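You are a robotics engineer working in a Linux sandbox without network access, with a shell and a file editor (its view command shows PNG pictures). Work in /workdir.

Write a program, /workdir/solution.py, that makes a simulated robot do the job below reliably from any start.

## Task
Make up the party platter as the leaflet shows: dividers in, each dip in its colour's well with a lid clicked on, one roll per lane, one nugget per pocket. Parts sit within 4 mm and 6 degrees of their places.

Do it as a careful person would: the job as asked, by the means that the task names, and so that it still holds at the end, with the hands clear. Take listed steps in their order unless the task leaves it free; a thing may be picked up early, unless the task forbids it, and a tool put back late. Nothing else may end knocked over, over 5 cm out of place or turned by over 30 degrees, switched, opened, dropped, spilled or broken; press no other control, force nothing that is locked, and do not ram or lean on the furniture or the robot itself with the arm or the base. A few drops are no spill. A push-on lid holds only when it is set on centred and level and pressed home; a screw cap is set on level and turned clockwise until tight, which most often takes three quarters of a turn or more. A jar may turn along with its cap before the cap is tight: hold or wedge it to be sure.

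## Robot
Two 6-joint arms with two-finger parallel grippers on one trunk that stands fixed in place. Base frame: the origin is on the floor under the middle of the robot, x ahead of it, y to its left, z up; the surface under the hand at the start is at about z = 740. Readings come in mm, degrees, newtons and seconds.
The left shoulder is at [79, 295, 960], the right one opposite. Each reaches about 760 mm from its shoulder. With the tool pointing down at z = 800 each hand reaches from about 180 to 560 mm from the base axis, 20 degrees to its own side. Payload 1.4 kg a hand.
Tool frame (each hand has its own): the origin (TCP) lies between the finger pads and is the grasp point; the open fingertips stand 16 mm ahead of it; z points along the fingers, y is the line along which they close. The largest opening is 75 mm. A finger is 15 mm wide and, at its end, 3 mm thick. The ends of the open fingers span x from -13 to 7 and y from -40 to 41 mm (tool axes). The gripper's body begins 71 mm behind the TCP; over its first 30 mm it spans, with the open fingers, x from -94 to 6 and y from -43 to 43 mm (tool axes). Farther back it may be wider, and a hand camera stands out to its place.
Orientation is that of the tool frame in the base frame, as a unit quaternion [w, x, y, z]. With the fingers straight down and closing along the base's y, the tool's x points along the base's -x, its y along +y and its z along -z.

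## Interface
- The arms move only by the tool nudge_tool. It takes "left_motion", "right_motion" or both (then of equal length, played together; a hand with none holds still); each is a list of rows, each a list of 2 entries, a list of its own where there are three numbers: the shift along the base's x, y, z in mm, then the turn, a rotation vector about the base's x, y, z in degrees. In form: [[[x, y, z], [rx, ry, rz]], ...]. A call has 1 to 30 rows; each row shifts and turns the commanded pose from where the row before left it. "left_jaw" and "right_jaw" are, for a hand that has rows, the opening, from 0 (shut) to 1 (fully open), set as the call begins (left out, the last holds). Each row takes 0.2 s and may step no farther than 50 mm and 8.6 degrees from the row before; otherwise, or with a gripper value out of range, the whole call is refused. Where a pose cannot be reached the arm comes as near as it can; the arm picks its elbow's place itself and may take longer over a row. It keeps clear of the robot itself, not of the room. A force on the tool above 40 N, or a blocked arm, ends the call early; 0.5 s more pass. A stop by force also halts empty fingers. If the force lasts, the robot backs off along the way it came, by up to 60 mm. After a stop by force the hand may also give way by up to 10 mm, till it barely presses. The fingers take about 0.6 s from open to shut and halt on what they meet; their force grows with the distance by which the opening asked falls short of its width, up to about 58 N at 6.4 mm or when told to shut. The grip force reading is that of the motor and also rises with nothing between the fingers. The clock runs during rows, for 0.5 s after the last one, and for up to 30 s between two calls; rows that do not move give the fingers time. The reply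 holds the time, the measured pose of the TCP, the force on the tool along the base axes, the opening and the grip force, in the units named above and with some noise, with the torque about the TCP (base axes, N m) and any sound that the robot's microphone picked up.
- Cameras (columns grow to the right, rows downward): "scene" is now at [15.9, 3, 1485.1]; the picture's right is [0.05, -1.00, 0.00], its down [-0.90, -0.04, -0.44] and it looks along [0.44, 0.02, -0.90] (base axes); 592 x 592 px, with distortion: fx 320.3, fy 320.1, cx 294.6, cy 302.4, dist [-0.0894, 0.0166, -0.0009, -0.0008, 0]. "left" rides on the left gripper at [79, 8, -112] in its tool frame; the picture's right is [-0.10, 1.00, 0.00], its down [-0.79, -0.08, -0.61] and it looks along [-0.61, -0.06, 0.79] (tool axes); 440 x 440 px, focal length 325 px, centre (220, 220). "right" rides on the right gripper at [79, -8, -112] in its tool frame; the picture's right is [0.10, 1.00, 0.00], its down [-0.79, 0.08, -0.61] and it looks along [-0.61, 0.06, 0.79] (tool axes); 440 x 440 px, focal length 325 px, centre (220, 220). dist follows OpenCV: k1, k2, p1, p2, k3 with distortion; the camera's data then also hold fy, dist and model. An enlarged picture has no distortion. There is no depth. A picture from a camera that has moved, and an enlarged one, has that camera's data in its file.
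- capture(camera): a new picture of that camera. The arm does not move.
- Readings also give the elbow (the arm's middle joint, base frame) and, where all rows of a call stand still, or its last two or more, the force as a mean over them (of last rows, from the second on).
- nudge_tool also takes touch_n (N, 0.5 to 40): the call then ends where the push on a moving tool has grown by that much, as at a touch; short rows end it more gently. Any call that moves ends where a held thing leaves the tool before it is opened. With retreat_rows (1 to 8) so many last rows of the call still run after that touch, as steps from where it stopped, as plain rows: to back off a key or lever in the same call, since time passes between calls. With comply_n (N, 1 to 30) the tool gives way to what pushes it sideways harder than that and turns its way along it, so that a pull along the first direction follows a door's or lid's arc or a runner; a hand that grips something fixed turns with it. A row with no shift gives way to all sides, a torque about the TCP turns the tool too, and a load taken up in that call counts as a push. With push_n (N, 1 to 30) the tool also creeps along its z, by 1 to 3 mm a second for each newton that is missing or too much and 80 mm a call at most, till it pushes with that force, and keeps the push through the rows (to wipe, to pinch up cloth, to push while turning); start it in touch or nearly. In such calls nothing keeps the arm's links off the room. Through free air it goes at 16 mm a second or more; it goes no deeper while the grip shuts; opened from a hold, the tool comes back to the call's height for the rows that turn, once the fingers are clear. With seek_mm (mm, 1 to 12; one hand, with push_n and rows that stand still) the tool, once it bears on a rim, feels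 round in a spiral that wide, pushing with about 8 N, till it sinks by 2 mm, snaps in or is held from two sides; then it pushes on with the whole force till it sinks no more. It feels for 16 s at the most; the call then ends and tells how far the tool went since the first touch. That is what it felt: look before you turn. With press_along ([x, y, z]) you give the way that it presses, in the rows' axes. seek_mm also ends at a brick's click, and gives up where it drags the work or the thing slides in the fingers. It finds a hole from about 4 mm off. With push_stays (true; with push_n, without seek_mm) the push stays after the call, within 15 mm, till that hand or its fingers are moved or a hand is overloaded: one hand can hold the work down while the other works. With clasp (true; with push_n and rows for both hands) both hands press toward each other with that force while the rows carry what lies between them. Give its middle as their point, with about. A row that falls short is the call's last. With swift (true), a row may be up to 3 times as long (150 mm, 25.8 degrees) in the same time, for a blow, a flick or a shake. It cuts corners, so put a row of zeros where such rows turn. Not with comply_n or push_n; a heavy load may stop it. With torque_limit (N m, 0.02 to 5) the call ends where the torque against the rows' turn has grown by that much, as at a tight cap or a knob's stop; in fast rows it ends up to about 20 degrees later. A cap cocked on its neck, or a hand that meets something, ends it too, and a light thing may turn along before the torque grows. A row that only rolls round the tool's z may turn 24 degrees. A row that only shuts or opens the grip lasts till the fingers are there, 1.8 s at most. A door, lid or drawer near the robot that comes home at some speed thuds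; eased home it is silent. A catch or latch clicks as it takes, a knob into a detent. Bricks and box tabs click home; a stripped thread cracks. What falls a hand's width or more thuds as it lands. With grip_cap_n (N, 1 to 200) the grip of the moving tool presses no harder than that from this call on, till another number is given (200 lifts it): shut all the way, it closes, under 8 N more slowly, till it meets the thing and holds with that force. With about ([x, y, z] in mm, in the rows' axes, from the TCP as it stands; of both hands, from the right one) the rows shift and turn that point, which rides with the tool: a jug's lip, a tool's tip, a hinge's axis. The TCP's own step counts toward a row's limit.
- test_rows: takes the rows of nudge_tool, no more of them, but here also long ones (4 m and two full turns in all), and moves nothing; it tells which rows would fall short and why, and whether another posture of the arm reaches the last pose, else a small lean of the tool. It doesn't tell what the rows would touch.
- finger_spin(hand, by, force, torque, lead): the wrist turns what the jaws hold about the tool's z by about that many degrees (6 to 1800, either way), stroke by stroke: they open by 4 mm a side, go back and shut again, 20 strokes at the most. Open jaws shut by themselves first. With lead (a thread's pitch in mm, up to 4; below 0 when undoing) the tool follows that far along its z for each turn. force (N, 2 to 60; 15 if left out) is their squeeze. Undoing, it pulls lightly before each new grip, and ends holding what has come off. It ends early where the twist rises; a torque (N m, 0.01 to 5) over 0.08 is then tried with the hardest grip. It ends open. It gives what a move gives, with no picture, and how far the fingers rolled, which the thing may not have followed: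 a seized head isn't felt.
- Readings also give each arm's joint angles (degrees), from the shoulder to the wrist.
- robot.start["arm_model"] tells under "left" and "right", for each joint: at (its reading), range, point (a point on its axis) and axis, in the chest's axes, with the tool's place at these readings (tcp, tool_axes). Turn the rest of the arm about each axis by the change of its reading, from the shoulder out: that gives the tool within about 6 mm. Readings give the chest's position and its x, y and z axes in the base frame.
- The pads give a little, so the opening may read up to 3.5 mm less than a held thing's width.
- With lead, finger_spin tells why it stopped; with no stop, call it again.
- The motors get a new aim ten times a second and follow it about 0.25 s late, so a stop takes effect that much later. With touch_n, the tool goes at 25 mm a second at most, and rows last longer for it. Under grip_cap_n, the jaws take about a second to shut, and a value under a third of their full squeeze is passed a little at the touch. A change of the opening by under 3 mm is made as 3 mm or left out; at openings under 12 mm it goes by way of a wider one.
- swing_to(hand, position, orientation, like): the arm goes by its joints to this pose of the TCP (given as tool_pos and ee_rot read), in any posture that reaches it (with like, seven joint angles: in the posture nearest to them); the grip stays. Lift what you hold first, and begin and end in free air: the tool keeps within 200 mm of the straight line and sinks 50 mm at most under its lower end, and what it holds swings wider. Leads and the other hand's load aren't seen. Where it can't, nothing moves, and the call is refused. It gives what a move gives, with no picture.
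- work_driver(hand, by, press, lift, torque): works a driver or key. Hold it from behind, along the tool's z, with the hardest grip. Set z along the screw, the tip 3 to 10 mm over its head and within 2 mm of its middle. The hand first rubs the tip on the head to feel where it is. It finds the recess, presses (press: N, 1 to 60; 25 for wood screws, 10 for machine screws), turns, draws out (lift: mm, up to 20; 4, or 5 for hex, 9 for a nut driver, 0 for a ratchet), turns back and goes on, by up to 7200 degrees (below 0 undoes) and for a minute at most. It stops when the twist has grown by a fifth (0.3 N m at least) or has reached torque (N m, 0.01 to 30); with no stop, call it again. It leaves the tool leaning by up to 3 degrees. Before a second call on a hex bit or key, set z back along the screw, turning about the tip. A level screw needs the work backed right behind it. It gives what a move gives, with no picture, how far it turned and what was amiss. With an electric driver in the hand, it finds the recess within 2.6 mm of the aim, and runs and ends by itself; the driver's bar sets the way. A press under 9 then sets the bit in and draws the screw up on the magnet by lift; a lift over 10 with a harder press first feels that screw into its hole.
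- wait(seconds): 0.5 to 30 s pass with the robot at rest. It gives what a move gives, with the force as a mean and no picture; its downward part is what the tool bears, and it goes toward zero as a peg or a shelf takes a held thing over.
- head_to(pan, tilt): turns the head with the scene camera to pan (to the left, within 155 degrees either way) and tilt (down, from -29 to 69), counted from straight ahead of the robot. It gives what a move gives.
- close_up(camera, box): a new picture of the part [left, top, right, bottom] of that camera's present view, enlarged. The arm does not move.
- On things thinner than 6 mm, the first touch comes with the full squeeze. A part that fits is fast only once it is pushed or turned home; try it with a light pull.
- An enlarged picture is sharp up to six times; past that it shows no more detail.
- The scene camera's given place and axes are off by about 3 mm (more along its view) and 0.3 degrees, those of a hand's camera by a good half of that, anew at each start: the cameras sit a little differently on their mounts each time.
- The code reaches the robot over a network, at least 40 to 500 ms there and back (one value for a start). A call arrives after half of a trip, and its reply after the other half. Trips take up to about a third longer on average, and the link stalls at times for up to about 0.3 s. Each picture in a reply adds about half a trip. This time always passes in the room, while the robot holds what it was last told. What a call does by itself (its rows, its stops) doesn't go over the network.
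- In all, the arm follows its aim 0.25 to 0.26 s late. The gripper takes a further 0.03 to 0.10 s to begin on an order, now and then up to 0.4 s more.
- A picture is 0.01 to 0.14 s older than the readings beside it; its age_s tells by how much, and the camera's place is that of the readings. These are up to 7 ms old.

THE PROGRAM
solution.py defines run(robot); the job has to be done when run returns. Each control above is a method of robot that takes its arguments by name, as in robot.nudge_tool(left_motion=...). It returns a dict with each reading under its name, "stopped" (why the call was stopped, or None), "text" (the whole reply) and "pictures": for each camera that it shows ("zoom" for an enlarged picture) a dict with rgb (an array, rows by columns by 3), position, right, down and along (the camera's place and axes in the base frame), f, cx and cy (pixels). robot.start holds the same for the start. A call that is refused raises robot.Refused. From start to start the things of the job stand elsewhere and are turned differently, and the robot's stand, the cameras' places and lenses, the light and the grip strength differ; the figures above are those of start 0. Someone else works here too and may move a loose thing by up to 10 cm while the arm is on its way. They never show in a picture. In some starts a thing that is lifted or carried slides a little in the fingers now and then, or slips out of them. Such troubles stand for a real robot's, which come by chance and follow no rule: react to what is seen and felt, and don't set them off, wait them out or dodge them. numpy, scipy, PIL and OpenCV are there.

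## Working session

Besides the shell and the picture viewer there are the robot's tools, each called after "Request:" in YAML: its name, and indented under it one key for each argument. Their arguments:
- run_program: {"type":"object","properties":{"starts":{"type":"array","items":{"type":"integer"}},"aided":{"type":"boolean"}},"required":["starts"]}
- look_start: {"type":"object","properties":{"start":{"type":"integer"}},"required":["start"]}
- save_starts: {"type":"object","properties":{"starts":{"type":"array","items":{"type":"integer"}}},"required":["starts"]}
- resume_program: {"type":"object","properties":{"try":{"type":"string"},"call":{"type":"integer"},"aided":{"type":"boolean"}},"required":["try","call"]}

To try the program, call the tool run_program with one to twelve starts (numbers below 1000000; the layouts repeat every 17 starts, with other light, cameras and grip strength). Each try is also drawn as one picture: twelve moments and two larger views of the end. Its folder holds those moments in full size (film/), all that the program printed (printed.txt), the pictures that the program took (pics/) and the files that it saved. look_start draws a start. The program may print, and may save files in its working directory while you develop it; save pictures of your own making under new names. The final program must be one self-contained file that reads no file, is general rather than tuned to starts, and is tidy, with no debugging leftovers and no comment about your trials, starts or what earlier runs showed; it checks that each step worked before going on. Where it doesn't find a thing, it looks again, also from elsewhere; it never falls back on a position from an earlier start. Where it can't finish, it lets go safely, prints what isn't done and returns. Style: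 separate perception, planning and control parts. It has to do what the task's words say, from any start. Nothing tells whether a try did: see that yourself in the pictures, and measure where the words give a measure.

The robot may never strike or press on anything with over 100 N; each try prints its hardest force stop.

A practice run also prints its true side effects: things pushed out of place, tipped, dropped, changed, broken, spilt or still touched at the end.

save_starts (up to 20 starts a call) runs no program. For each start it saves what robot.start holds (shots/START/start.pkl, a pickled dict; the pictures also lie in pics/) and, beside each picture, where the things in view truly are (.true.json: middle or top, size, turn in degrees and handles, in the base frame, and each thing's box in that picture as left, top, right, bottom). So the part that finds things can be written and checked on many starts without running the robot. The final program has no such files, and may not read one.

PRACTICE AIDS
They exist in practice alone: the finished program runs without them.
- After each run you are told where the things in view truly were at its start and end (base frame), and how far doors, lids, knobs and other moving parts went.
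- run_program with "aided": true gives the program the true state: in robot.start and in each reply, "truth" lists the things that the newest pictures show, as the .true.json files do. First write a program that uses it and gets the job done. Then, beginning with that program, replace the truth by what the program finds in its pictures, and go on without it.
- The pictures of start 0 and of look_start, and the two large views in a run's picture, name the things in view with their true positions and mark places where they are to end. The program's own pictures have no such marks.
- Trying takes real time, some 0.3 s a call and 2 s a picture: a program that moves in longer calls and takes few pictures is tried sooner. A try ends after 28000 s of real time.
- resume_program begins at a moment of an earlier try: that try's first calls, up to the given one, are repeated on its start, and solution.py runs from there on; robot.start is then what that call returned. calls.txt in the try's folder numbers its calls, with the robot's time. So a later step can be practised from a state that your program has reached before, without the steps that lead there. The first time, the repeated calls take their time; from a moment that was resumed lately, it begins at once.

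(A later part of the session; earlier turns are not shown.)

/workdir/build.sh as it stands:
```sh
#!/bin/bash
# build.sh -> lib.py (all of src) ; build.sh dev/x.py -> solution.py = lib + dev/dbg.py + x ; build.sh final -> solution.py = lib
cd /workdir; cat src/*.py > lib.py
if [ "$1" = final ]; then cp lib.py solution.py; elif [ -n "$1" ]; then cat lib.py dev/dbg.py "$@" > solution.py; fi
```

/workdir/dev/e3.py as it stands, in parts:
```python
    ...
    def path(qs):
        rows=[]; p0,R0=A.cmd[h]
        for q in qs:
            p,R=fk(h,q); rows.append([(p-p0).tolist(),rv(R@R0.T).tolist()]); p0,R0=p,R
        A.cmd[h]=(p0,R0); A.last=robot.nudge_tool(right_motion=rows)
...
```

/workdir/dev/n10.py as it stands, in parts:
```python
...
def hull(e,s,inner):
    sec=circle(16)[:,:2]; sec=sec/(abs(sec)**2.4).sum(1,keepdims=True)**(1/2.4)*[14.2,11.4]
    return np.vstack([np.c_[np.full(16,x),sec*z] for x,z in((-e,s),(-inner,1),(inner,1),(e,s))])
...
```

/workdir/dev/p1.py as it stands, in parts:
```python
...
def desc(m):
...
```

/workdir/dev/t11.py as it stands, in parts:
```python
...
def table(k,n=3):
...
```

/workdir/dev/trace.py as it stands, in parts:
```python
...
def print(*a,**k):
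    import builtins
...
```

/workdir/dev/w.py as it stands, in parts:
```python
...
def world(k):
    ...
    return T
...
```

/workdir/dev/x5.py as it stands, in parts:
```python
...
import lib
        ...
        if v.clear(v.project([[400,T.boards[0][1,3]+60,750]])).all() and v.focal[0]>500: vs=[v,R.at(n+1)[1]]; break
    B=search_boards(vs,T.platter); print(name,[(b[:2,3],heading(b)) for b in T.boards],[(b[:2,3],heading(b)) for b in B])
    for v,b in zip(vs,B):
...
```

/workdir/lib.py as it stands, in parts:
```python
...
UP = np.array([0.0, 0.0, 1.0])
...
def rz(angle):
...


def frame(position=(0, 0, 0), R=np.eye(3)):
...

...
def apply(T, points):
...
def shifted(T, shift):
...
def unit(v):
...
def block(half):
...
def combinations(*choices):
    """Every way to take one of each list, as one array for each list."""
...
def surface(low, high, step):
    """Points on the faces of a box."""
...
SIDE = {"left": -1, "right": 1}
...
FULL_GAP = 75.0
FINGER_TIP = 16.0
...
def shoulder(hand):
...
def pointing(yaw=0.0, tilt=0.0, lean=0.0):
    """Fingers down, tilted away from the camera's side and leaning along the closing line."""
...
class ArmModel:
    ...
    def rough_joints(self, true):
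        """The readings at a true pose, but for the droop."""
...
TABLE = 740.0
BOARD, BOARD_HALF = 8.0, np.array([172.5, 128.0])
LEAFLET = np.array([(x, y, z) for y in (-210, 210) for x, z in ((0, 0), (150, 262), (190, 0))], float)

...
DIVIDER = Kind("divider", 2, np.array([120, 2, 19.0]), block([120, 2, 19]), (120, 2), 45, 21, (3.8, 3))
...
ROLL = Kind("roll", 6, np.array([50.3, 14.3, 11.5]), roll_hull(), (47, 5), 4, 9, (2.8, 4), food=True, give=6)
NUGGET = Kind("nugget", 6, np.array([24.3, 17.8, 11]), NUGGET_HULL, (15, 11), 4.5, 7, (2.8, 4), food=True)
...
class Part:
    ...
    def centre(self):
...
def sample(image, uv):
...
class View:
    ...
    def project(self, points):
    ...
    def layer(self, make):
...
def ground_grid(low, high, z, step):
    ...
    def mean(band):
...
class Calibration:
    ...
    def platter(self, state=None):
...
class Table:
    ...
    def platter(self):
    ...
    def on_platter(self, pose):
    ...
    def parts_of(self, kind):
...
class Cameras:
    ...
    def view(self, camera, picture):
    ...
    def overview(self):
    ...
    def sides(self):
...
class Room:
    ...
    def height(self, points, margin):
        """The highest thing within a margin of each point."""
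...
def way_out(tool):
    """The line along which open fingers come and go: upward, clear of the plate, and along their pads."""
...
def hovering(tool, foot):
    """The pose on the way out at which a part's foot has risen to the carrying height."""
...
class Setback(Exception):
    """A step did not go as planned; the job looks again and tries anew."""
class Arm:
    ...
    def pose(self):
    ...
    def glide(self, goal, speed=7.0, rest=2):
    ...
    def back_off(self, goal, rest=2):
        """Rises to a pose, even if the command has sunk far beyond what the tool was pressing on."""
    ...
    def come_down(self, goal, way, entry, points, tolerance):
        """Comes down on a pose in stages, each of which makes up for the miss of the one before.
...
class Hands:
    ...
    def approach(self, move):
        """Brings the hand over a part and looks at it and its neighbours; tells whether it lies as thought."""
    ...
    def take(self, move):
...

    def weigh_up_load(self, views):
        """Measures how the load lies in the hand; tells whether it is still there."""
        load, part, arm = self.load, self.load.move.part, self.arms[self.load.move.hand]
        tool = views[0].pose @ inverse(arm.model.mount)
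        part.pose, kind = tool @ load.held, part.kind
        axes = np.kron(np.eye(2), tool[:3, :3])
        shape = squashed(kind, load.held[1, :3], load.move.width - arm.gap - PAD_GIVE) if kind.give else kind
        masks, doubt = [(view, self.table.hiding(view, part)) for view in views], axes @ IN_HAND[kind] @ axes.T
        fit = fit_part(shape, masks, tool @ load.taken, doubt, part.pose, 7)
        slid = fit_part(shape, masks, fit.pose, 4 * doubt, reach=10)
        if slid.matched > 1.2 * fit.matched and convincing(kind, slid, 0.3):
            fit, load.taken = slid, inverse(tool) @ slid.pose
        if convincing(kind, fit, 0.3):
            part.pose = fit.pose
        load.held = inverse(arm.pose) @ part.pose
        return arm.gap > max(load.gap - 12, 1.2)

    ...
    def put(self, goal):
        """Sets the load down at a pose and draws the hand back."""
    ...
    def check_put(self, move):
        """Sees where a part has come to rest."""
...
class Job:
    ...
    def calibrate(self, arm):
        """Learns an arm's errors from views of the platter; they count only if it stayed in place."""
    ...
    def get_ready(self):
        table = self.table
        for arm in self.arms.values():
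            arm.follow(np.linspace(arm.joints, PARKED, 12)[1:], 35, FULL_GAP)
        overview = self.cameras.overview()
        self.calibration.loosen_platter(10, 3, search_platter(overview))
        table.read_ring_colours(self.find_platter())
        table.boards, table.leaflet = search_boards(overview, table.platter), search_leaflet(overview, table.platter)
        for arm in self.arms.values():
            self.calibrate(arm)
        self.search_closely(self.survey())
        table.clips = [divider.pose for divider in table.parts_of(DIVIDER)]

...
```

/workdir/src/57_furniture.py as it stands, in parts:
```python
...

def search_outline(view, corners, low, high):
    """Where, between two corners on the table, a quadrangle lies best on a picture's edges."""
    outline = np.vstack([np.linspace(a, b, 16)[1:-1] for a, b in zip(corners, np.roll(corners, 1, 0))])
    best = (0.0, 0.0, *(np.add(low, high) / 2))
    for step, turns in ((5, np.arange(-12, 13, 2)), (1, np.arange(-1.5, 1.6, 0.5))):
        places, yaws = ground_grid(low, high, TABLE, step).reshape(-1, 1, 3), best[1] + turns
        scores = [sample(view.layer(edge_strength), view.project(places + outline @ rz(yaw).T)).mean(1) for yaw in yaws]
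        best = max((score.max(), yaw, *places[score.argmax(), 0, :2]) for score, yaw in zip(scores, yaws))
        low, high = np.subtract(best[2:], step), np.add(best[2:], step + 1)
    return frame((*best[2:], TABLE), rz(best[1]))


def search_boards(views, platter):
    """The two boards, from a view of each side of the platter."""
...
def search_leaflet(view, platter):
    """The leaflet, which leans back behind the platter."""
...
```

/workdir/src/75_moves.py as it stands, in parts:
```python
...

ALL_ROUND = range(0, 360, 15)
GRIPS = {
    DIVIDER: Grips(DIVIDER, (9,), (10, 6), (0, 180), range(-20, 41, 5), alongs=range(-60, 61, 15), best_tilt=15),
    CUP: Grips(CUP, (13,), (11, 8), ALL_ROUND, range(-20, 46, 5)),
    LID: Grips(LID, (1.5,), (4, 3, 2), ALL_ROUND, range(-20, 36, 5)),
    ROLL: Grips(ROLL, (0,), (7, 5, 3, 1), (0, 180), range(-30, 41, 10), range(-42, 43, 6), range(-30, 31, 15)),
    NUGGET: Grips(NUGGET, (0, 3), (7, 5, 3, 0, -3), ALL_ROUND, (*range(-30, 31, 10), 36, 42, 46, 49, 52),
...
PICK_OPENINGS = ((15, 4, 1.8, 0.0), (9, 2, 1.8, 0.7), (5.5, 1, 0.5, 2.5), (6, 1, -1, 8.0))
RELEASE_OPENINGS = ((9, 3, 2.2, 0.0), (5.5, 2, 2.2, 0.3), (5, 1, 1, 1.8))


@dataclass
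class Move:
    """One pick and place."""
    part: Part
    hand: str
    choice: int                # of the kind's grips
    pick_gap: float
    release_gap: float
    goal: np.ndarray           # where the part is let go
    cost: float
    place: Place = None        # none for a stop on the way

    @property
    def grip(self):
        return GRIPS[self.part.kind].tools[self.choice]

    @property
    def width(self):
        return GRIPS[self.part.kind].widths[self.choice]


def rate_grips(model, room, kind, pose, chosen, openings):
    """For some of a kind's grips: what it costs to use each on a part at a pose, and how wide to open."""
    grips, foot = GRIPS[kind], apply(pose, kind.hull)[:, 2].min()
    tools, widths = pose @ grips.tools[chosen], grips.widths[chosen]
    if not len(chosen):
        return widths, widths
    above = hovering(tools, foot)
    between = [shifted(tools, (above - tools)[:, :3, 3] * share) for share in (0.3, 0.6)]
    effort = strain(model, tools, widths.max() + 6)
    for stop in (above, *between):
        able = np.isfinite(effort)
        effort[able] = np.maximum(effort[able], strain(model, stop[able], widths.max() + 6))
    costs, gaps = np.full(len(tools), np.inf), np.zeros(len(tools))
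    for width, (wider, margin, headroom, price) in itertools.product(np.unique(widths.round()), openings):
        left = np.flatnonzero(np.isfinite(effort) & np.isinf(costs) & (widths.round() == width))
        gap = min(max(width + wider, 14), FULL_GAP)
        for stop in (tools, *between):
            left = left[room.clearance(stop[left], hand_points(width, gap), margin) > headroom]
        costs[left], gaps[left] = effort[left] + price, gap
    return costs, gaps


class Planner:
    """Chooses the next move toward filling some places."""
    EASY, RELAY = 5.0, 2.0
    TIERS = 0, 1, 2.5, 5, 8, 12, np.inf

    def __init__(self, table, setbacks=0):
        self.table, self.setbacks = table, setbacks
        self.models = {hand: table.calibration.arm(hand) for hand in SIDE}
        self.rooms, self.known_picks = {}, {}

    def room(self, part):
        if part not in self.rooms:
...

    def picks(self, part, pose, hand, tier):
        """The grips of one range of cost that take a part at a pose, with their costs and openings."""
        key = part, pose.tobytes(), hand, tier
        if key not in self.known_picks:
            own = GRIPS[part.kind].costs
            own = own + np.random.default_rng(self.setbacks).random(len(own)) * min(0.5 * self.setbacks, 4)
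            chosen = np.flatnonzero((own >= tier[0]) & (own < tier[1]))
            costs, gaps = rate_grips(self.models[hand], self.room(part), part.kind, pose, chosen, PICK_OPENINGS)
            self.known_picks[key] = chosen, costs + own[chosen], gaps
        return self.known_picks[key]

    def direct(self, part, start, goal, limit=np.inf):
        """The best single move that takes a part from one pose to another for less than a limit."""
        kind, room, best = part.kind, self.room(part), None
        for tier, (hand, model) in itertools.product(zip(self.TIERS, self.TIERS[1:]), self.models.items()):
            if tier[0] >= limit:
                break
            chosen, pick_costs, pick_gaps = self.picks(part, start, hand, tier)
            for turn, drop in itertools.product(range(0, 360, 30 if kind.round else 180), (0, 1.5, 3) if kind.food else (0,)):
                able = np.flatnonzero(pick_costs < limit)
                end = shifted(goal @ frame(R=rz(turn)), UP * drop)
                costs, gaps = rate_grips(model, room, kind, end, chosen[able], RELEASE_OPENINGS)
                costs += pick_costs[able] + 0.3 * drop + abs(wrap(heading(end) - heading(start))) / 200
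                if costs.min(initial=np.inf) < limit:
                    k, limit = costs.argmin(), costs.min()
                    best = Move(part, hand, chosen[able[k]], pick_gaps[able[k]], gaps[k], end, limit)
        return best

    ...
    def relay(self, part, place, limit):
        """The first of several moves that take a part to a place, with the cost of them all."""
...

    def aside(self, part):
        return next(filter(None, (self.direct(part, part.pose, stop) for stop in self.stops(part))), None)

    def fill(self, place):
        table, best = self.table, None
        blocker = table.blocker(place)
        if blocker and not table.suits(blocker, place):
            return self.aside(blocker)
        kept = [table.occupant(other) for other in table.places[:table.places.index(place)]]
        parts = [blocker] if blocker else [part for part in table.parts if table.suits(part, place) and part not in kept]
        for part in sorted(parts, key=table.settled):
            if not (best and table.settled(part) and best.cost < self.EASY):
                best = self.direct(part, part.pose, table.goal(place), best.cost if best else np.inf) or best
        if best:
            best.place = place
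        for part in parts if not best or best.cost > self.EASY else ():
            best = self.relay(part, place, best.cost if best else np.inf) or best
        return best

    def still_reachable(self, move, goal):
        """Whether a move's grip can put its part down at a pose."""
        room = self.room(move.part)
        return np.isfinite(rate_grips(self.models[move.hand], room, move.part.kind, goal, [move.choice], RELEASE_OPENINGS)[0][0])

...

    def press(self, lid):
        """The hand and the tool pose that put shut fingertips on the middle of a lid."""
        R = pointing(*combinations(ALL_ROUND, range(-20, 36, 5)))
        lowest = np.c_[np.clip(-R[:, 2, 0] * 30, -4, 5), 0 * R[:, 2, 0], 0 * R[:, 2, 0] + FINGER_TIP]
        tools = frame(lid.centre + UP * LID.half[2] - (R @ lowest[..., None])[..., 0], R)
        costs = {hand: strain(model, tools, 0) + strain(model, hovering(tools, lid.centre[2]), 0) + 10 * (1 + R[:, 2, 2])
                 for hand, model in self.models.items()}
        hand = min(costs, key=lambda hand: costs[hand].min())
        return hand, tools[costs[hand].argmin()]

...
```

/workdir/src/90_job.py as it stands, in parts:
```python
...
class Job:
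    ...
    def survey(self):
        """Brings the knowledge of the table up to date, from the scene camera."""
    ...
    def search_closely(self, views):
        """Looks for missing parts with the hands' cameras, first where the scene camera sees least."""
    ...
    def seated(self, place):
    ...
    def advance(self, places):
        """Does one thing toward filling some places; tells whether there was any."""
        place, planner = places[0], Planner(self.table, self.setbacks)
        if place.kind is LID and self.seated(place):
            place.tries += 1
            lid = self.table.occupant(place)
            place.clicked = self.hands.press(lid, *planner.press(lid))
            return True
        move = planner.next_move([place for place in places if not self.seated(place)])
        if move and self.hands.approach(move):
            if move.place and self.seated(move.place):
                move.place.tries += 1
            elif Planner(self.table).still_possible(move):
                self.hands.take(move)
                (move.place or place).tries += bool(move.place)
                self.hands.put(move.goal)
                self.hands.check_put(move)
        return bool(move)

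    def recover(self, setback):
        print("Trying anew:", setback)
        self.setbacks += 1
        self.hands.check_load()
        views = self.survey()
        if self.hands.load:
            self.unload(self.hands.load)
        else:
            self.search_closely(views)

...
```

```bash
cd /workdir; cat > /tmp/e1.py <<'EOF'
import sys; sys.path[:0]=['dev']; from ed import *
s=open('src/57_furniture.py').read()
s=s[:s.index('def search_outline')]+'''def search_outline(view, corners, middle, reach, step, turns):
    """The pose, within a reach of another, at which a quadrangle lies best on a picture's edges."""
    outline = np.vstack([np.linspace(a, b, 16)[1:-1] for a, b in zip(corners, np.roll(corners, 1, 0))])
    places = ground_grid(middle[:2, 3] - reach, middle[:2, 3] + reach, TABLE, step).reshape(-1, 1, 3)
    turned = middle[:3, :3] @ rz(turns)
    scores = np.array([sample(view.layer(edge_strength), view.project(places + outline @ R.T)).mean(1) for R in turned])
    turn, place = np.unravel_index(scores.argmax(), scores.shape)
    return frame(places[place, 0], turned[turn])


def refine_outline(view, corners, pose):
    return search_outline(view, corners, pose, 14, 1, np.arange(-2, 2.1, 0.5))


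def search_furniture(view, platter):
    """The board on each side of the platter, and the leaflet that leans back behind it."""
    rough = [(corners, search_outline(view, corners, frame(platter[:3, 3] + offset), reach, 5, np.arange(-12, 13, 2)))
             for corners, offset, reach in ((BOARD_TOP, (0, 395, 0), (150, 105)), (BOARD_TOP, (0, -395, 0), (150, 105)),
                                            (LEAFLET[[0, 1, 4, 3]], (245, 0, 0), (135, 200)))]
    *boards, leaflet = (refine_outline(view, *found) for found in rough)
    return boards, leaflet


'''
open('src/57_furniture.py','w').write(s)
sub('30','''LEAFLET = np''','''BOARD_TOP = block([*BOARD_HALF, 0])[[0, 2, 6, 4]] + UP * BOARD
LEAFLET = np''')
sub('90','''        table.boards, table.leaflet = search_boards(overview, table.platter), search_leaflet(overview, table.platter)
        for arm in self.arms.values():
            self.calibrate(arm)
''','''        table.boards, table.leaflet = search_furniture(overview, table.platter)
        for arm in self.arms.values():
            self.calibrate(arm)
        table.boards, table.leaflet = search_furniture(self.cameras.overview(), table.platter)
        table.boards = [refine_outline(view, BOARD_TOP, board) for view, board in zip(self.cameras.sides(), table.boards)]
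''')
EOF
python3 /tmp/e1.py; ./build.sh; cd dev; sed -i 's/B=search_boards(vs,T.platter);/ov=R.at(min(R.views))[1]; ov.pose=T.calibration.camera("scene",ov.stated); B0,L=search_furniture(ov,T.platter); print(L[:2,3],T.leaflet[:2,3]); B=[refine_outline(v,BOARD_TOP,b) for v,b in zip(vs,B0)];/' x5.py; python3 x5.py
```

```text
[550.1 -21.5] [554.0 -22.4]
024_start0 [(array([ 350.0,  300.6]), 0.0), (array([ 354.0, -330.4]), 0.0)] [(array([ 343.1,  296.5]), 0.0), (array([ 345.1, -331.5]), 0.0)]
[664.1 -63.0] [662.0 -59.8]
024_start1 [(array([ 426.0,  326.2]), 2.0), (array([ 444.0, -323.8]), 0.0)] [(array([ 427.1,  318.0]), 1.5), (array([ 445.1, -331.0]), 0.0)]
[ 562.0   87.6] [ 552.1   81.9]
024_start4 [(array([ 331.1,  375.9]), 2.5), (array([ 337.1, -321.1]), 2.0)] [(array([ 335.0,  386.6]), 1.5), (array([ 339.0, -314.4]), 1.0)]
[659.6 -52.0] [656.8 -50.1]
023_start7 [(array([ 434.8,  292.9]), -0.5), (array([ 445.8, -372.1]), 0.5)] [(array([ 435.6,  285.0]), 2.7370812190272498e-17), (array([ 447.6, -381.0]), 0.5)]
[561.9 -84.0] [556.6 -85.9]
024_start3 [(array([ 345.6,  253.1]), 0.5), (array([ 331.6, -396.9]), -0.5)] [(array([ 343.9,  247.0]), -2.7370812190272498e-17), (array([ 328.9, -400.0]), -1.0)]
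```

View /workdir/tmp/a.png

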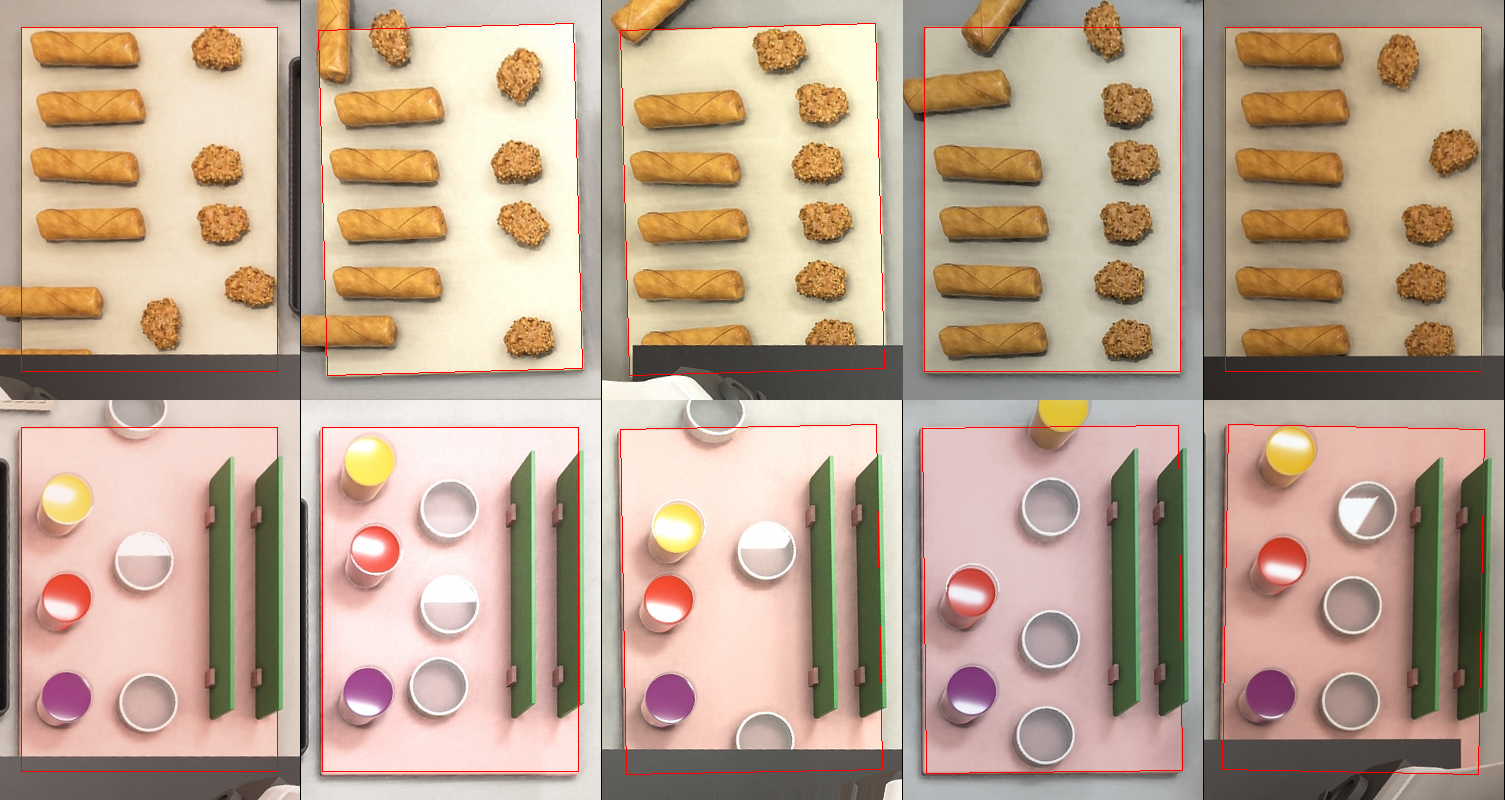

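```bash
cd /workdir; for r in 024_start0 024_start1 024_start3 024_start4 023_start7; do echo $r; grep -A1 "MOVE" runs/$r/out.txt | grep -v "^--" | paste - - | awk '{s=$0; match(s,/\(([0-9]+),/); x=substr(s,RSTART+1,RLENGTH-2)+0; if (x>545) print}' | sed 's/t[0-9]* MOVE//; s/->([-0-9,]*)//' | cut -c1-200; done
```

```text
024_start0
#664  l nugget(623,236) c8.1 y90 t30 l0 a0 g48/58/58	  seen #667 [ 1.2  3.9 -0.1 -0.4 -0.1  1.1] (67, 70) ERR [-1.2  2.2 -0.1] yaw 2 tilt 0
024_start1
#143  r dip(562,-240) c0.2 y-105 t-5 l0 a0 g50/66/60	  seen #145 [ 0.6 -0.6 -0.3  2.5  2.4 -0.0] (60, 60) 
#481  l roll(591,434) c4.7 y0 t40 l0 a-8 g28/43/33	  seen #483 [ -4.0  -1.5  -0.5  -0.1 -12.6   2.9] (85, 88) ERR [-6.6  1.0 -1.0] yaw 1 tilt 2
#533  l nugget(581,377) c4.8 y0 t42 l0 a0 g35/51/45	  seen #536 [-0.8 -2.9 -0.1  0.3  0.1  0.4] (60, 63) ERR [-3.2 -0.9 -0.1] yaw 1 tilt 0
#664  l nugget(749,225)* c21.2 y-45 t52 l-7 a0 g48/64/58	  seen #667 [-1.0  3.6 -0.1  0.1  0.4  2.5] (62, 68) ERR [-4.5  2.8 -0.1] yaw 2 tilt 0
#667  l nugget(748,228)* c22.9 y-45 t52 l-14 a0 g48/57/57	  seen #669 [-0.5 -0.4 -0.0  0.3  0.0  0.1] (61, 68) ERR [-5.0  2.4 -0.1] yaw 2 tilt 0
#686  l nugget(759,227)* c27.2 y-30 t52 l-20 a0 g43/53/53	  seen #689 [ -2.6  -0.5  -0.0   0.0   0.9 170.6] (41, 48) ERR [-7.1 -1.6 -0.0] yaw -10 tilt 0
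#689  l nugget(756,227)* c26.7 y165 t52 l-20 a0 g37/42/46	  seen #691 [  -0.9    1.0   -0.0   -0.1   -0.3 -175.8] (45, 51) ERR [-8.0 -0.6 -0.1] yaw -6 tilt 0
#691  l nugget(755,228)* c25.0 y-30 t52 l-14 a0 g44/53/53	  seen #693 [ 2.4  3.9 -0.0  0.1  0.3  7.7] (56, 67) ERR [-5.6  3.3 -0.1] yaw 2 tilt 0
#693  l nugget(758,232)* c27.2 y-30 t52 l-20 a0 g43/53/53	  seen #695 [-0.2 -0.2  0.1  0.2 -0.6 -7.4] (42, 48) ERR [-5.8  3.1 -0.0] yaw -5 tilt 0
024_start3
#1364  l nugget(614,184) c3.6 y0 t30 l0 a0 g35/51/45	  seen #1368 [ 1.3 -0.2 -0.0  0.1  0.3 -0.2] (64, 67) ERR [-1.6  1.0 -0.0] yaw 1 tilt 0
024_start4
023_start7
#125  r dip(612,-376) c2.2 y0 t35 l0 a0 g51/66/60	  seen #128 [ 2.8 -4.7  1.4 -2.5 -8.9  0.3] (54, 60) 
#512  l roll(625,334)* c6.7 y180 t40 l6 a7 g28/43/37	  seen #514 [-1.2 -1.8  0.2  3.0  1.8 -0.9] (75, 78) ERR [-3.0  0.1 -1.0] yaw -0 tilt 9
#943  l nugget(596,229) c3.2 y0 t30 l0 a0 g35/51/41	  seen #946 [-0.6  0.5 -0.2  0.3 -1.1  0.5] (62, 64) ERR [-1.7 -0.4  0.0] yaw -1 tilt 0
```

```bash
cd /workdir; sed -n '/^class Calibration/,$p' src/50_platter.py; cat dev/p1.py
```

```text
class Calibration:
    """A Kalman filter over the scene camera's error, both arms' errors and the platter's pose.

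    Every sight of the platter narrows them down.
    """
    SLICES = {"scene": slice(0, 6), "left": slice(6, 18), "right": slice(18, 30), "platter": slice(30, 33)}
    UNMODELLED = {"scene": spread(0.1, 0.01), "left": spread(0.6, 0.16), "right": spread(0.6, 0.16)}

    def __init__(self):
        self.state = np.zeros(33)
        self.covariance = np.diag(np.array([3.0] * 3 + [0.25] * 3 + ArmModel.DOUBT * 2 + [1.0] * 3) ** 2)

    def arm(self, hand, state=None):
        return ArmModel(hand, (self.state if state is None else state)[self.SLICES[hand]])

    def camera(self, name, stated, state=None):
        """Where a camera truly is, given its pose as stated."""
        if name == "scene":
            return changed(stated, (self.state if state is None else state)[:6])
        arm = self.arm(name, state)
        return arm.true_pose(solve_joints(name, stated @ inverse(camera_mount(name)))) @ arm.mount

    def platter(self, state=None):
        x, y, yaw = (self.state if state is None else state)[30:]
        return frame((x, y, TABLE), rz(yaw))

    def loosen_platter(self, shift, turn, pose=None):
        if pose is not None:
            self.state[30:] = pose[0, 3], pose[1, 3], heading(pose)
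        self.covariance[30:, 30:] += np.diag([shift ** 2, shift ** 2, turn ** 2])

    def linearised(self, view, relative, state):
        def miss(x):
            return difference(self.camera(view.camera, view.stated, x) @ relative, self.platter(x))

        here, H = miss(state), np.zeros((6, 33))
        for k in np.r_[self.SLICES[view.camera], self.SLICES["platter"]]:
            H[:, k] = (here - miss(state + 0.05 * np.eye(33)[k])) / 0.05
        A = lever(self.platter(state)[:3, 3] - view.eye)
        return here, H, A @ self.UNMODELLED[view.camera] @ A.T

    def doubt(self, view):
        """The covariance of the platter's pose as this view should show it."""
        _, H, unmodelled = self.linearised(view, inverse(view.pose) @ self.platter(), self.state)
        return H @ self.covariance @ H.T + unmodelled

    def update(self, view, expected, doubt, fit):
        """Takes in a fit that was drawn toward `expected`; moves the view's camera to suit."""
        information = fit.information + np.eye(6) * 1e-4
        pull = np.linalg.solve(information, np.linalg.solve(doubt, difference(fit.pose, expected)))
        relative = inverse(view.pose) @ changed(fit.pose, pull)
        state = self.state
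        for _ in range(3):
            miss, H, unmodelled = self.linearised(view, relative, state)
            S = H @ self.covariance @ H.T + unmodelled + np.linalg.inv(information)
            gain = self.covariance @ H.T @ np.linalg.inv(S)
            state = self.state + gain @ (miss + H @ (state - self.state))
        self.state, self.covariance = state, self.covariance - gain @ S @ gain.T
        self.covariance = (self.covariance + self.covariance.T) / 2
        view.pose = self.platter() @ inverse(fit.pose) @ view.pose


import sys; sys.path[:0]=['dev']
from w import *
def desc(m):
    R=m.grip[:3,:3]; lean=np.degrees(np.arcsin(R[2,1])); tilt=np.degrees(np.arctan2(-R[2,0],-R[2,2])); yaw=np.degrees(np.arctan2(-R[0,1],R[1,1]))
    return '%s %s(%d,%d)->(%d,%d)%s c%.1f y%d t%d l%d a%d g%d/%d/%d'%(m.hand[0],m.part.kind.name,*m.part.centre[:2],*m.goal[:2,3],'' if m.place else '*',m.cost,round(yaw),round(tilt),round(lean),m.grip[0,3]*(m.part.kind in(ROLL,DIVIDER)),m.width,m.pick_gap,m.release_gap)
if __name__=='__main__':
  for k in map(int,sys.argv[1:]):
    T=world(k); T.clips=[p.pose for p in T.parts_of(DIVIDER)]; print('== layout',k)
    t=time.time(); n=0
    for kind,_ in LEAFLET_STEPS:
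        for it in range(14):
            todo=[pl for pl in T.places_of(kind) if not T.occupant(pl)]
            if not todo: break
            m=Planner(T).next_move(todo)
            if not m: print('   NONE',kind.name,[T.goal(pl)[:2,3] for pl in todo],[p.centre[:2] for p in T.parts_of(kind) if not T.settled(p)]); break
            if m.cost>2.5 or not m.place: print('  ',desc(m))
            m.part.pose=m.goal; n+=1
    print('   %d moves %.0fs'%(n,time.time()-t))
```

```bash
cd /workdir; cat > /tmp/e1.py <<'EOF'
import sys; sys.path[:0]=['dev']; from ed import *
sub('75','''ALL_ROUND = range(0, 360, 15)
''','''class Rakes:
    """The ways to draw a part along: tool poses in its frame at which the shut fingers slant down over its edge."""
    PULL, STANDOFF = 60.0, 6.5

    def __init__(self, kind, yaws):
        yaw, tilt, lean, side, overlap = combinations(yaws, range(-45, 46, 15), (40, 46, 51, 56), (-1, 1), (13, 10, 7))
        R = pointing(yaw, tilt, lean * side)
        back = R[:, :, 1] * side[:, None]
        way, edge = -unit(back * [1, 1, 0]), kind.hull[(back @ kind.hull.T).argmax(1)]
        touch = way * (way * edge).sum(1, keepdims=True) + UP * edge
        self.tools = frame(touch + back * self.STANDOFF + R[:, :, 2] * (overlap - FINGER_TIP)[:, None], R)
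        self.pulls, self.costs = way * self.PULL, (tilt / 30) ** 2 + (lean - 40) / 16 + (13 - overlap) / 3


ALL_ROUND = range(0, 360, 15)
RAKES = {ROLL: Rakes(ROLL, (0, 180)), NUGGET: Rakes(NUGGET, ALL_ROUND)}
''')
sub('75','''RELEASE_OPENINGS = ((9, 3, 2.2, 0.0), (5.5, 2, 2.2, 0.3), (5, 1, 1, 1.8))
''','''RELEASE_OPENINGS = ((9, 3, 2.2, 0.0), (5.5, 2, 2.2, 0.3), (5, 1, 1, 1.8))
STAYING_SHUT = ((0, 3, 3, 0.0),)
''')
sub('75','''    """One pick and place."""
    part: Part
    hand: str
    choice: int                # of the kind's grips
    pick_gap: float
''','''    """One pick and place, or one pull with shut fingers."""
    part: Part
    hand: str
    grip: np.ndarray           # the tool in the part's frame
    width: float               # of the part between the fingers; none for a pull
    pick_gap: float
''')
s=open('src/75_moves.py').read()
a=s.index('    @property\n    def grip(self)'); b=s.index('    above = hovering(tools, foot)')
s=s[:a]+'''    def rate(self, model, room, pose, openings):
        (cost,), (gap,) = rate_grips(model, room, self.part.kind, pose, self.grip[None], np.array([self.width]), openings)
        return cost, gap


def rate_grips(model, room, kind, pose, grips, widths, openings):
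    """For some grips on a part at a pose: what it costs to use each, and how wide to open."""
    if not len(grips):
        return widths, widths
    tools, foot = pose @ grips, apply(pose, kind.hull)[..., 2].min()
'''+s[b:]
open('src/75_moves.py','w').write(s)
sub('75','gap = min(max(width + wider, 14), FULL_GAP)','gap = np.clip(width + wider, 14, FULL_GAP) if wider else 0')
sub('75','''            own = GRIPS[part.kind].costs
            own = own + np.random.default_rng(self.setbacks).random(len(own)) * min(0.5 * self.setbacks, 4)
            chosen = np.flatnonzero((own >= tier[0]) & (own < tier[1]))
            costs, gaps = rate_grips(self.models[hand], self.room(part), part.kind, pose, chosen, PICK_OPENINGS)
''','''            grips = GRIPS[part.kind]
            own = self.varied(grips.costs)
            chosen = np.flatnonzero((own >= tier[0]) & (own < tier[1]))
            costs, gaps = rate_grips(self.models[hand], self.room(part), part.kind, pose,
                                     grips.tools[chosen], grips.widths[chosen], PICK_OPENINGS)
''')
sub('75','''    def picks(self''','''    def varied(self, costs):
        """After setbacks, other ways get their turn."""
        return costs + np.random.default_rng(self.setbacks).random(len(costs)) * min(0.5 * self.setbacks, 4)

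    def picks(self''')
sub('75','''        kind, room, best = part.kind, self.room(part), None
''','''        kind, grips, room, best = part.kind, GRIPS[part.kind], self.room(part), None
''')
sub('75','''                costs, gaps = rate_grips(model, room, kind, end, chosen[able], RELEASE_OPENINGS)
''','''                tools, widths = grips.tools[chosen[able]], grips.widths[chosen[able]]
                costs, gaps = rate_grips(model, room, kind, end, tools, widths, RELEASE_OPENINGS)
''')
sub('75','Move(part, hand, chosen[able[k]], pick_gaps','Move(part, hand, tools[k], widths[k], pick_gaps')
sub('75','''    def aside(self, part):''','''    def awkward(self, part):
        """Whether a part lies where no hand gets a sound grip on it."""
        tiers = [tier for tier in zip(self.TIERS, self.TIERS[1:]) if tier[0] < self.AWKWARD]
        return not any((self.picks(part, part.pose, hand, tier)[1] < self.AWKWARD).any() for tier in tiers for hand in SIDE)

    def rake(self, part):
        """The best pull that brings a piece of food toward where the hands work well."""
        rakes, room, moves = RAKES[part.kind], self.room(part), []
        pulls = rakes.pulls @ part.pose[:3, :3].T * [1, 1, 0]
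        swept = apply(part.pose, surface(-part.kind.half, part.kind.half, 10)) + pulls[:, None] * np.linspace(0.25, 1, 4)[:, None, None, None]
        free = room.height(swept, 2).max((0, 2)) < part.corners[:, 2].min() + 4
        for hand, model in self.models.items():
            handy = shoulder(hand) + [300, 0, 0] - part.centre
            costs = self.varied(rakes.costs) + 10 * (1 - pulls @ unit(handy * [1, 1, 0]) / rakes.PULL)
            costs += rate_grips(model, room, part.kind, part.pose, rakes.tools, 0 * costs, STAYING_SHUT)[0]
            for k in [k for k in costs.argsort() if free[k] and np.isfinite(costs[k])][:20]:
                move = Move(part, hand, rakes.tools[k], 0, 0, 0, shifted(part.pose, pulls[k]), costs[k])
                move.cost += move.rate(model, room, move.goal, STAYING_SHUT)[0]
                moves += [move] * bool(np.isfinite(move.cost))
        return min(moves, key=lambda move: move.cost, default=None)

    def aside(self, part):''')
sub('75','''    EASY, RELAY = 5.0, 2.0
''','''    EASY, AWKWARD, RELAY = 5.0, 8.0, 2.0
''')
sub('75','''            best = self.relay(part, place, best.cost if best else np.inf) or best
        return best
''','''            best = self.relay(part, place, best.cost if best else np.inf) or best
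        for part in [best.part] if best else parts:
            if part.kind in RAKES and not table.on_platter(part.pose) and self.awkward(part):
                best = self.rake(part) or best
        return best
''')
s=open('src/75_moves.py').read()
a=s.index('        room = self.room(move.part)\n        return np.isfinite(rate'); b=s.index('    def press(self, lid)')
s=s[:a]+'''        return np.isfinite(move.rate(self.models[move.hand], self.room(move.part), goal, RELEASE_OPENINGS)[0])

    def still_possible(self, move):
        """Whether a move's grip suits its part as now seen; sets the opening anew."""
        openings = PICK_OPENINGS if move.width else STAYING_SHUT
        cost, move.pick_gap = move.rate(self.models[move.hand], self.room(move.part), move.part.pose, openings)
        return np.isfinite(cost)

'''+s[b:]
open('src/75_moves.py','w').write(s)
sub('85','''    def weigh_up_load(self''','''    def rake(self, move):
        """Draws a part along the table with the backs of the shut fingers."""
        arm, part = self.arms[move.hand], move.part
        tool, pull = part.pose @ move.grip, (move.goal - part.pose)[:3, 3] * [1, 1, 0]
        if not arm.come_down(tool, way_out(tool), 15, [[0, 0, FINGER_TIP]], 1.5):
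            raise Setback(f"the fingers do not get down behind the {part.kind.name}")
        arm.glide(shifted(tool, pull), 4)
        part.pose = shifted(part.pose, pull - 4 * unit(pull))
        arm.back_off(hovering(arm.pose, part.corners[:, 2].min()))

    def weigh_up_load(self''')
s=open('src/90_job.py').read()
a=s.index('        if move and self.hands.approach(move):'); b=s.index('    def recover(')
s=s[:a]+'''        if move and self.hands.approach(move) and Planner(self.table).still_possible(move):
            self.carry_out(move)
        return bool(move)

    def carry_out(self, move):
        if not move.width:
            self.hands.rake(move)
            self.search_closely(self.survey())
        elif move.place and self.seated(move.place):
            move.place.tries += 1
        else:
            self.hands.take(move)
            if move.place:
                move.place.tries += 1
            self.hands.put(move.goal)
            self.hands.check_put(move)

'''+s[b:]
open('src/90_job.py','w').write(s)
EOF
python3 /tmp/e1.py; ./build.sh; cd dev; cat > p5.py <<'EOF'
from p1 import *
for k in range(17):
    T=world(k); T.clips=[p.pose for p in T.parts_of(DIVIDER)]
    for kind in (ROLL,NUGGET):
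        ps=sorted(T.parts_of(kind),key=lambda p:p.centre[0])
        for p in ps[:1]+ps[-1:]:
            if 215<p.centre[0]<570: continue
            keep=T.parts; T.parts=[q for q in keep if q is p or not q.kind.food or q.kind is NUGGET and kind is ROLL]
            P=Planner(T); c=min(P.picks(p,p.pose,'left',t)[1].min(initial=np.inf) for t in zip(P.TIERS,P.TIERS[1:]))
            t=time.time(); m=P.rake(p) if c>6 else None
            print(k,kind.name,p.centre[:2],'pick %.1f'%c,desc(m) if m else '','%.1fs'%(time.time()-t) if m else '',T.calibration.arm('left').rough_joints(p.pose@m.grip).round() if m else '')
            T.parts=keep
EOF
python3 p5.py
```

```text
0 roll [ 177.6  399.7] pick 22.2 l roll(177,399)->(237,398)* c5.3 y180 t0 l-46 a0 g0/0/0 0.0s [ -15.0   38.0  131.0   59.0  100.0 -103.0]
0 nugget [ 623.4  236.9] pick 5.7   
1 roll [ 591.9  429.1] pick 1.7   
1 nugget [ 751.2  225.1] pick 20.2 l nugget(751,225)->(693,242)* c3.2 y15 t15 l-56 a0 g0/0/0 0.2s [ 3.0 83.0 45.0 -3.0 92.0 82.0]
2 roll [ 201.3  400.2] pick 2.2   
2 nugget [ 202.0  269.0] pick 4.4   
2 nugget [ 629.0  310.0] pick 5.0   
3 roll [ 194.4  305.7] pick 4.7   
3 nugget [ 195.8  174.1] pick 4.1   
3 nugget [ 615.5  188.4] pick 1.4   
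5 roll [ 178.3  469.5] pick 0.5   
5 nugget [ 190.5  287.7] pick 4.7   
6 roll [ 183.0  421.0] pick 3.5   
6 nugget [ 181.3  270.4] pick 1.7   
6 nugget [ 630.8  259.5] pick 4.7   
7 roll [ 624.0  331.6] pick 4.1   
7 nugget [ 597.2  230.1] pick 1.4   
8 roll [ 580.8  423.0] pick 4.4   
8 nugget [ 632.8  297.5] pick 3.6   
9 nugget [ 767.3  246.2] pick 16.9 l nugget(767,246)->(707,243)* c5.1 y135 t30 l56 a0 g0/0/0 0.2s [  1.0  84.0  41.0  -2.0  62.0 -90.0]
10 roll [ 611.9  486.2] pick 2.9   
11 nugget [ 701.2  307.7] pick 2.8   
12 nugget [ 652.8  240.8] pick 2.7   
13 nugget [ 598.9  340.8] pick 0.8   
14 roll [ 193.5  490.9] pick 0.0   
14 nugget [ 578.7  419.2] pick 0.5   
15 roll [ 587.1  304.0] pick 0.9   
15 nugget [ 681.5  246.6] pick 3.1   
16 roll [ 173.9  451.8] pick 1.0   
16 nugget [ 184.3  324.7] pick 4.7   
```

```bash
cd /workdir; python3 -m pyflakes lib.py 2>&1 | head; python3 dev/p1.py 0 9 2>&1 | tail -24; grep -n "choice\|search_boards\|search_leaflet" src/* dev/trace.py; ./build.sh dev/trace.py
```

```text
python3.13: No module named pyflakes
== layout 0
   l roll(177,399)->(237,398)* c5.3 y180 t0 l-46 a0 g0/0/0
   l nugget(487,227)->(349,-152) c2.9 y0 t-20 l0 a0 g35/51/45
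   l nugget(314,219)->(427,-94) c3.6 y180 t30 l0 a0 g35/51/41
   l nugget(215,280)->(349,-94) c3.9 y15 t-20 l0 a0 g37/52/46
   l nugget(623,236)->(271,-94) c8.2 y90 t36 l0 a0 g48/64/58
   21 moves 22s
== layout 9
   r nugget(362,220)->(478,-151) c5.3 y0 t42 l0 a0 g35/51/45
   l nugget(565,243)->(400,-151) c4.6 y165 t30 l0 a0 g36/52/46
   l nugget(420,228)->(322,-151) c2.5 y180 t-10 l0 a0 g35/51/45
   l nugget(237,309)->(478,-93) c5.7 y-165 t-30 l0 a0 g37/52/46
   l nugget(294,236)->(400,-93) c3.8 y15 t-10 l0 a0 g37/52/46
   l nugget(767,246)->(707,243)* c5.1 y135 t30 l56 a0 g0/0/0
   l nugget(707,243)->(325,225)* c9.3 y-165 t49 l0 a0 g37/52/46
   22 moves 49s
src/10_geometry.py:122:def combinations(*choices):
src/10_geometry.py:124:    return np.array(list(itertools.product(*choices)), float).T
```

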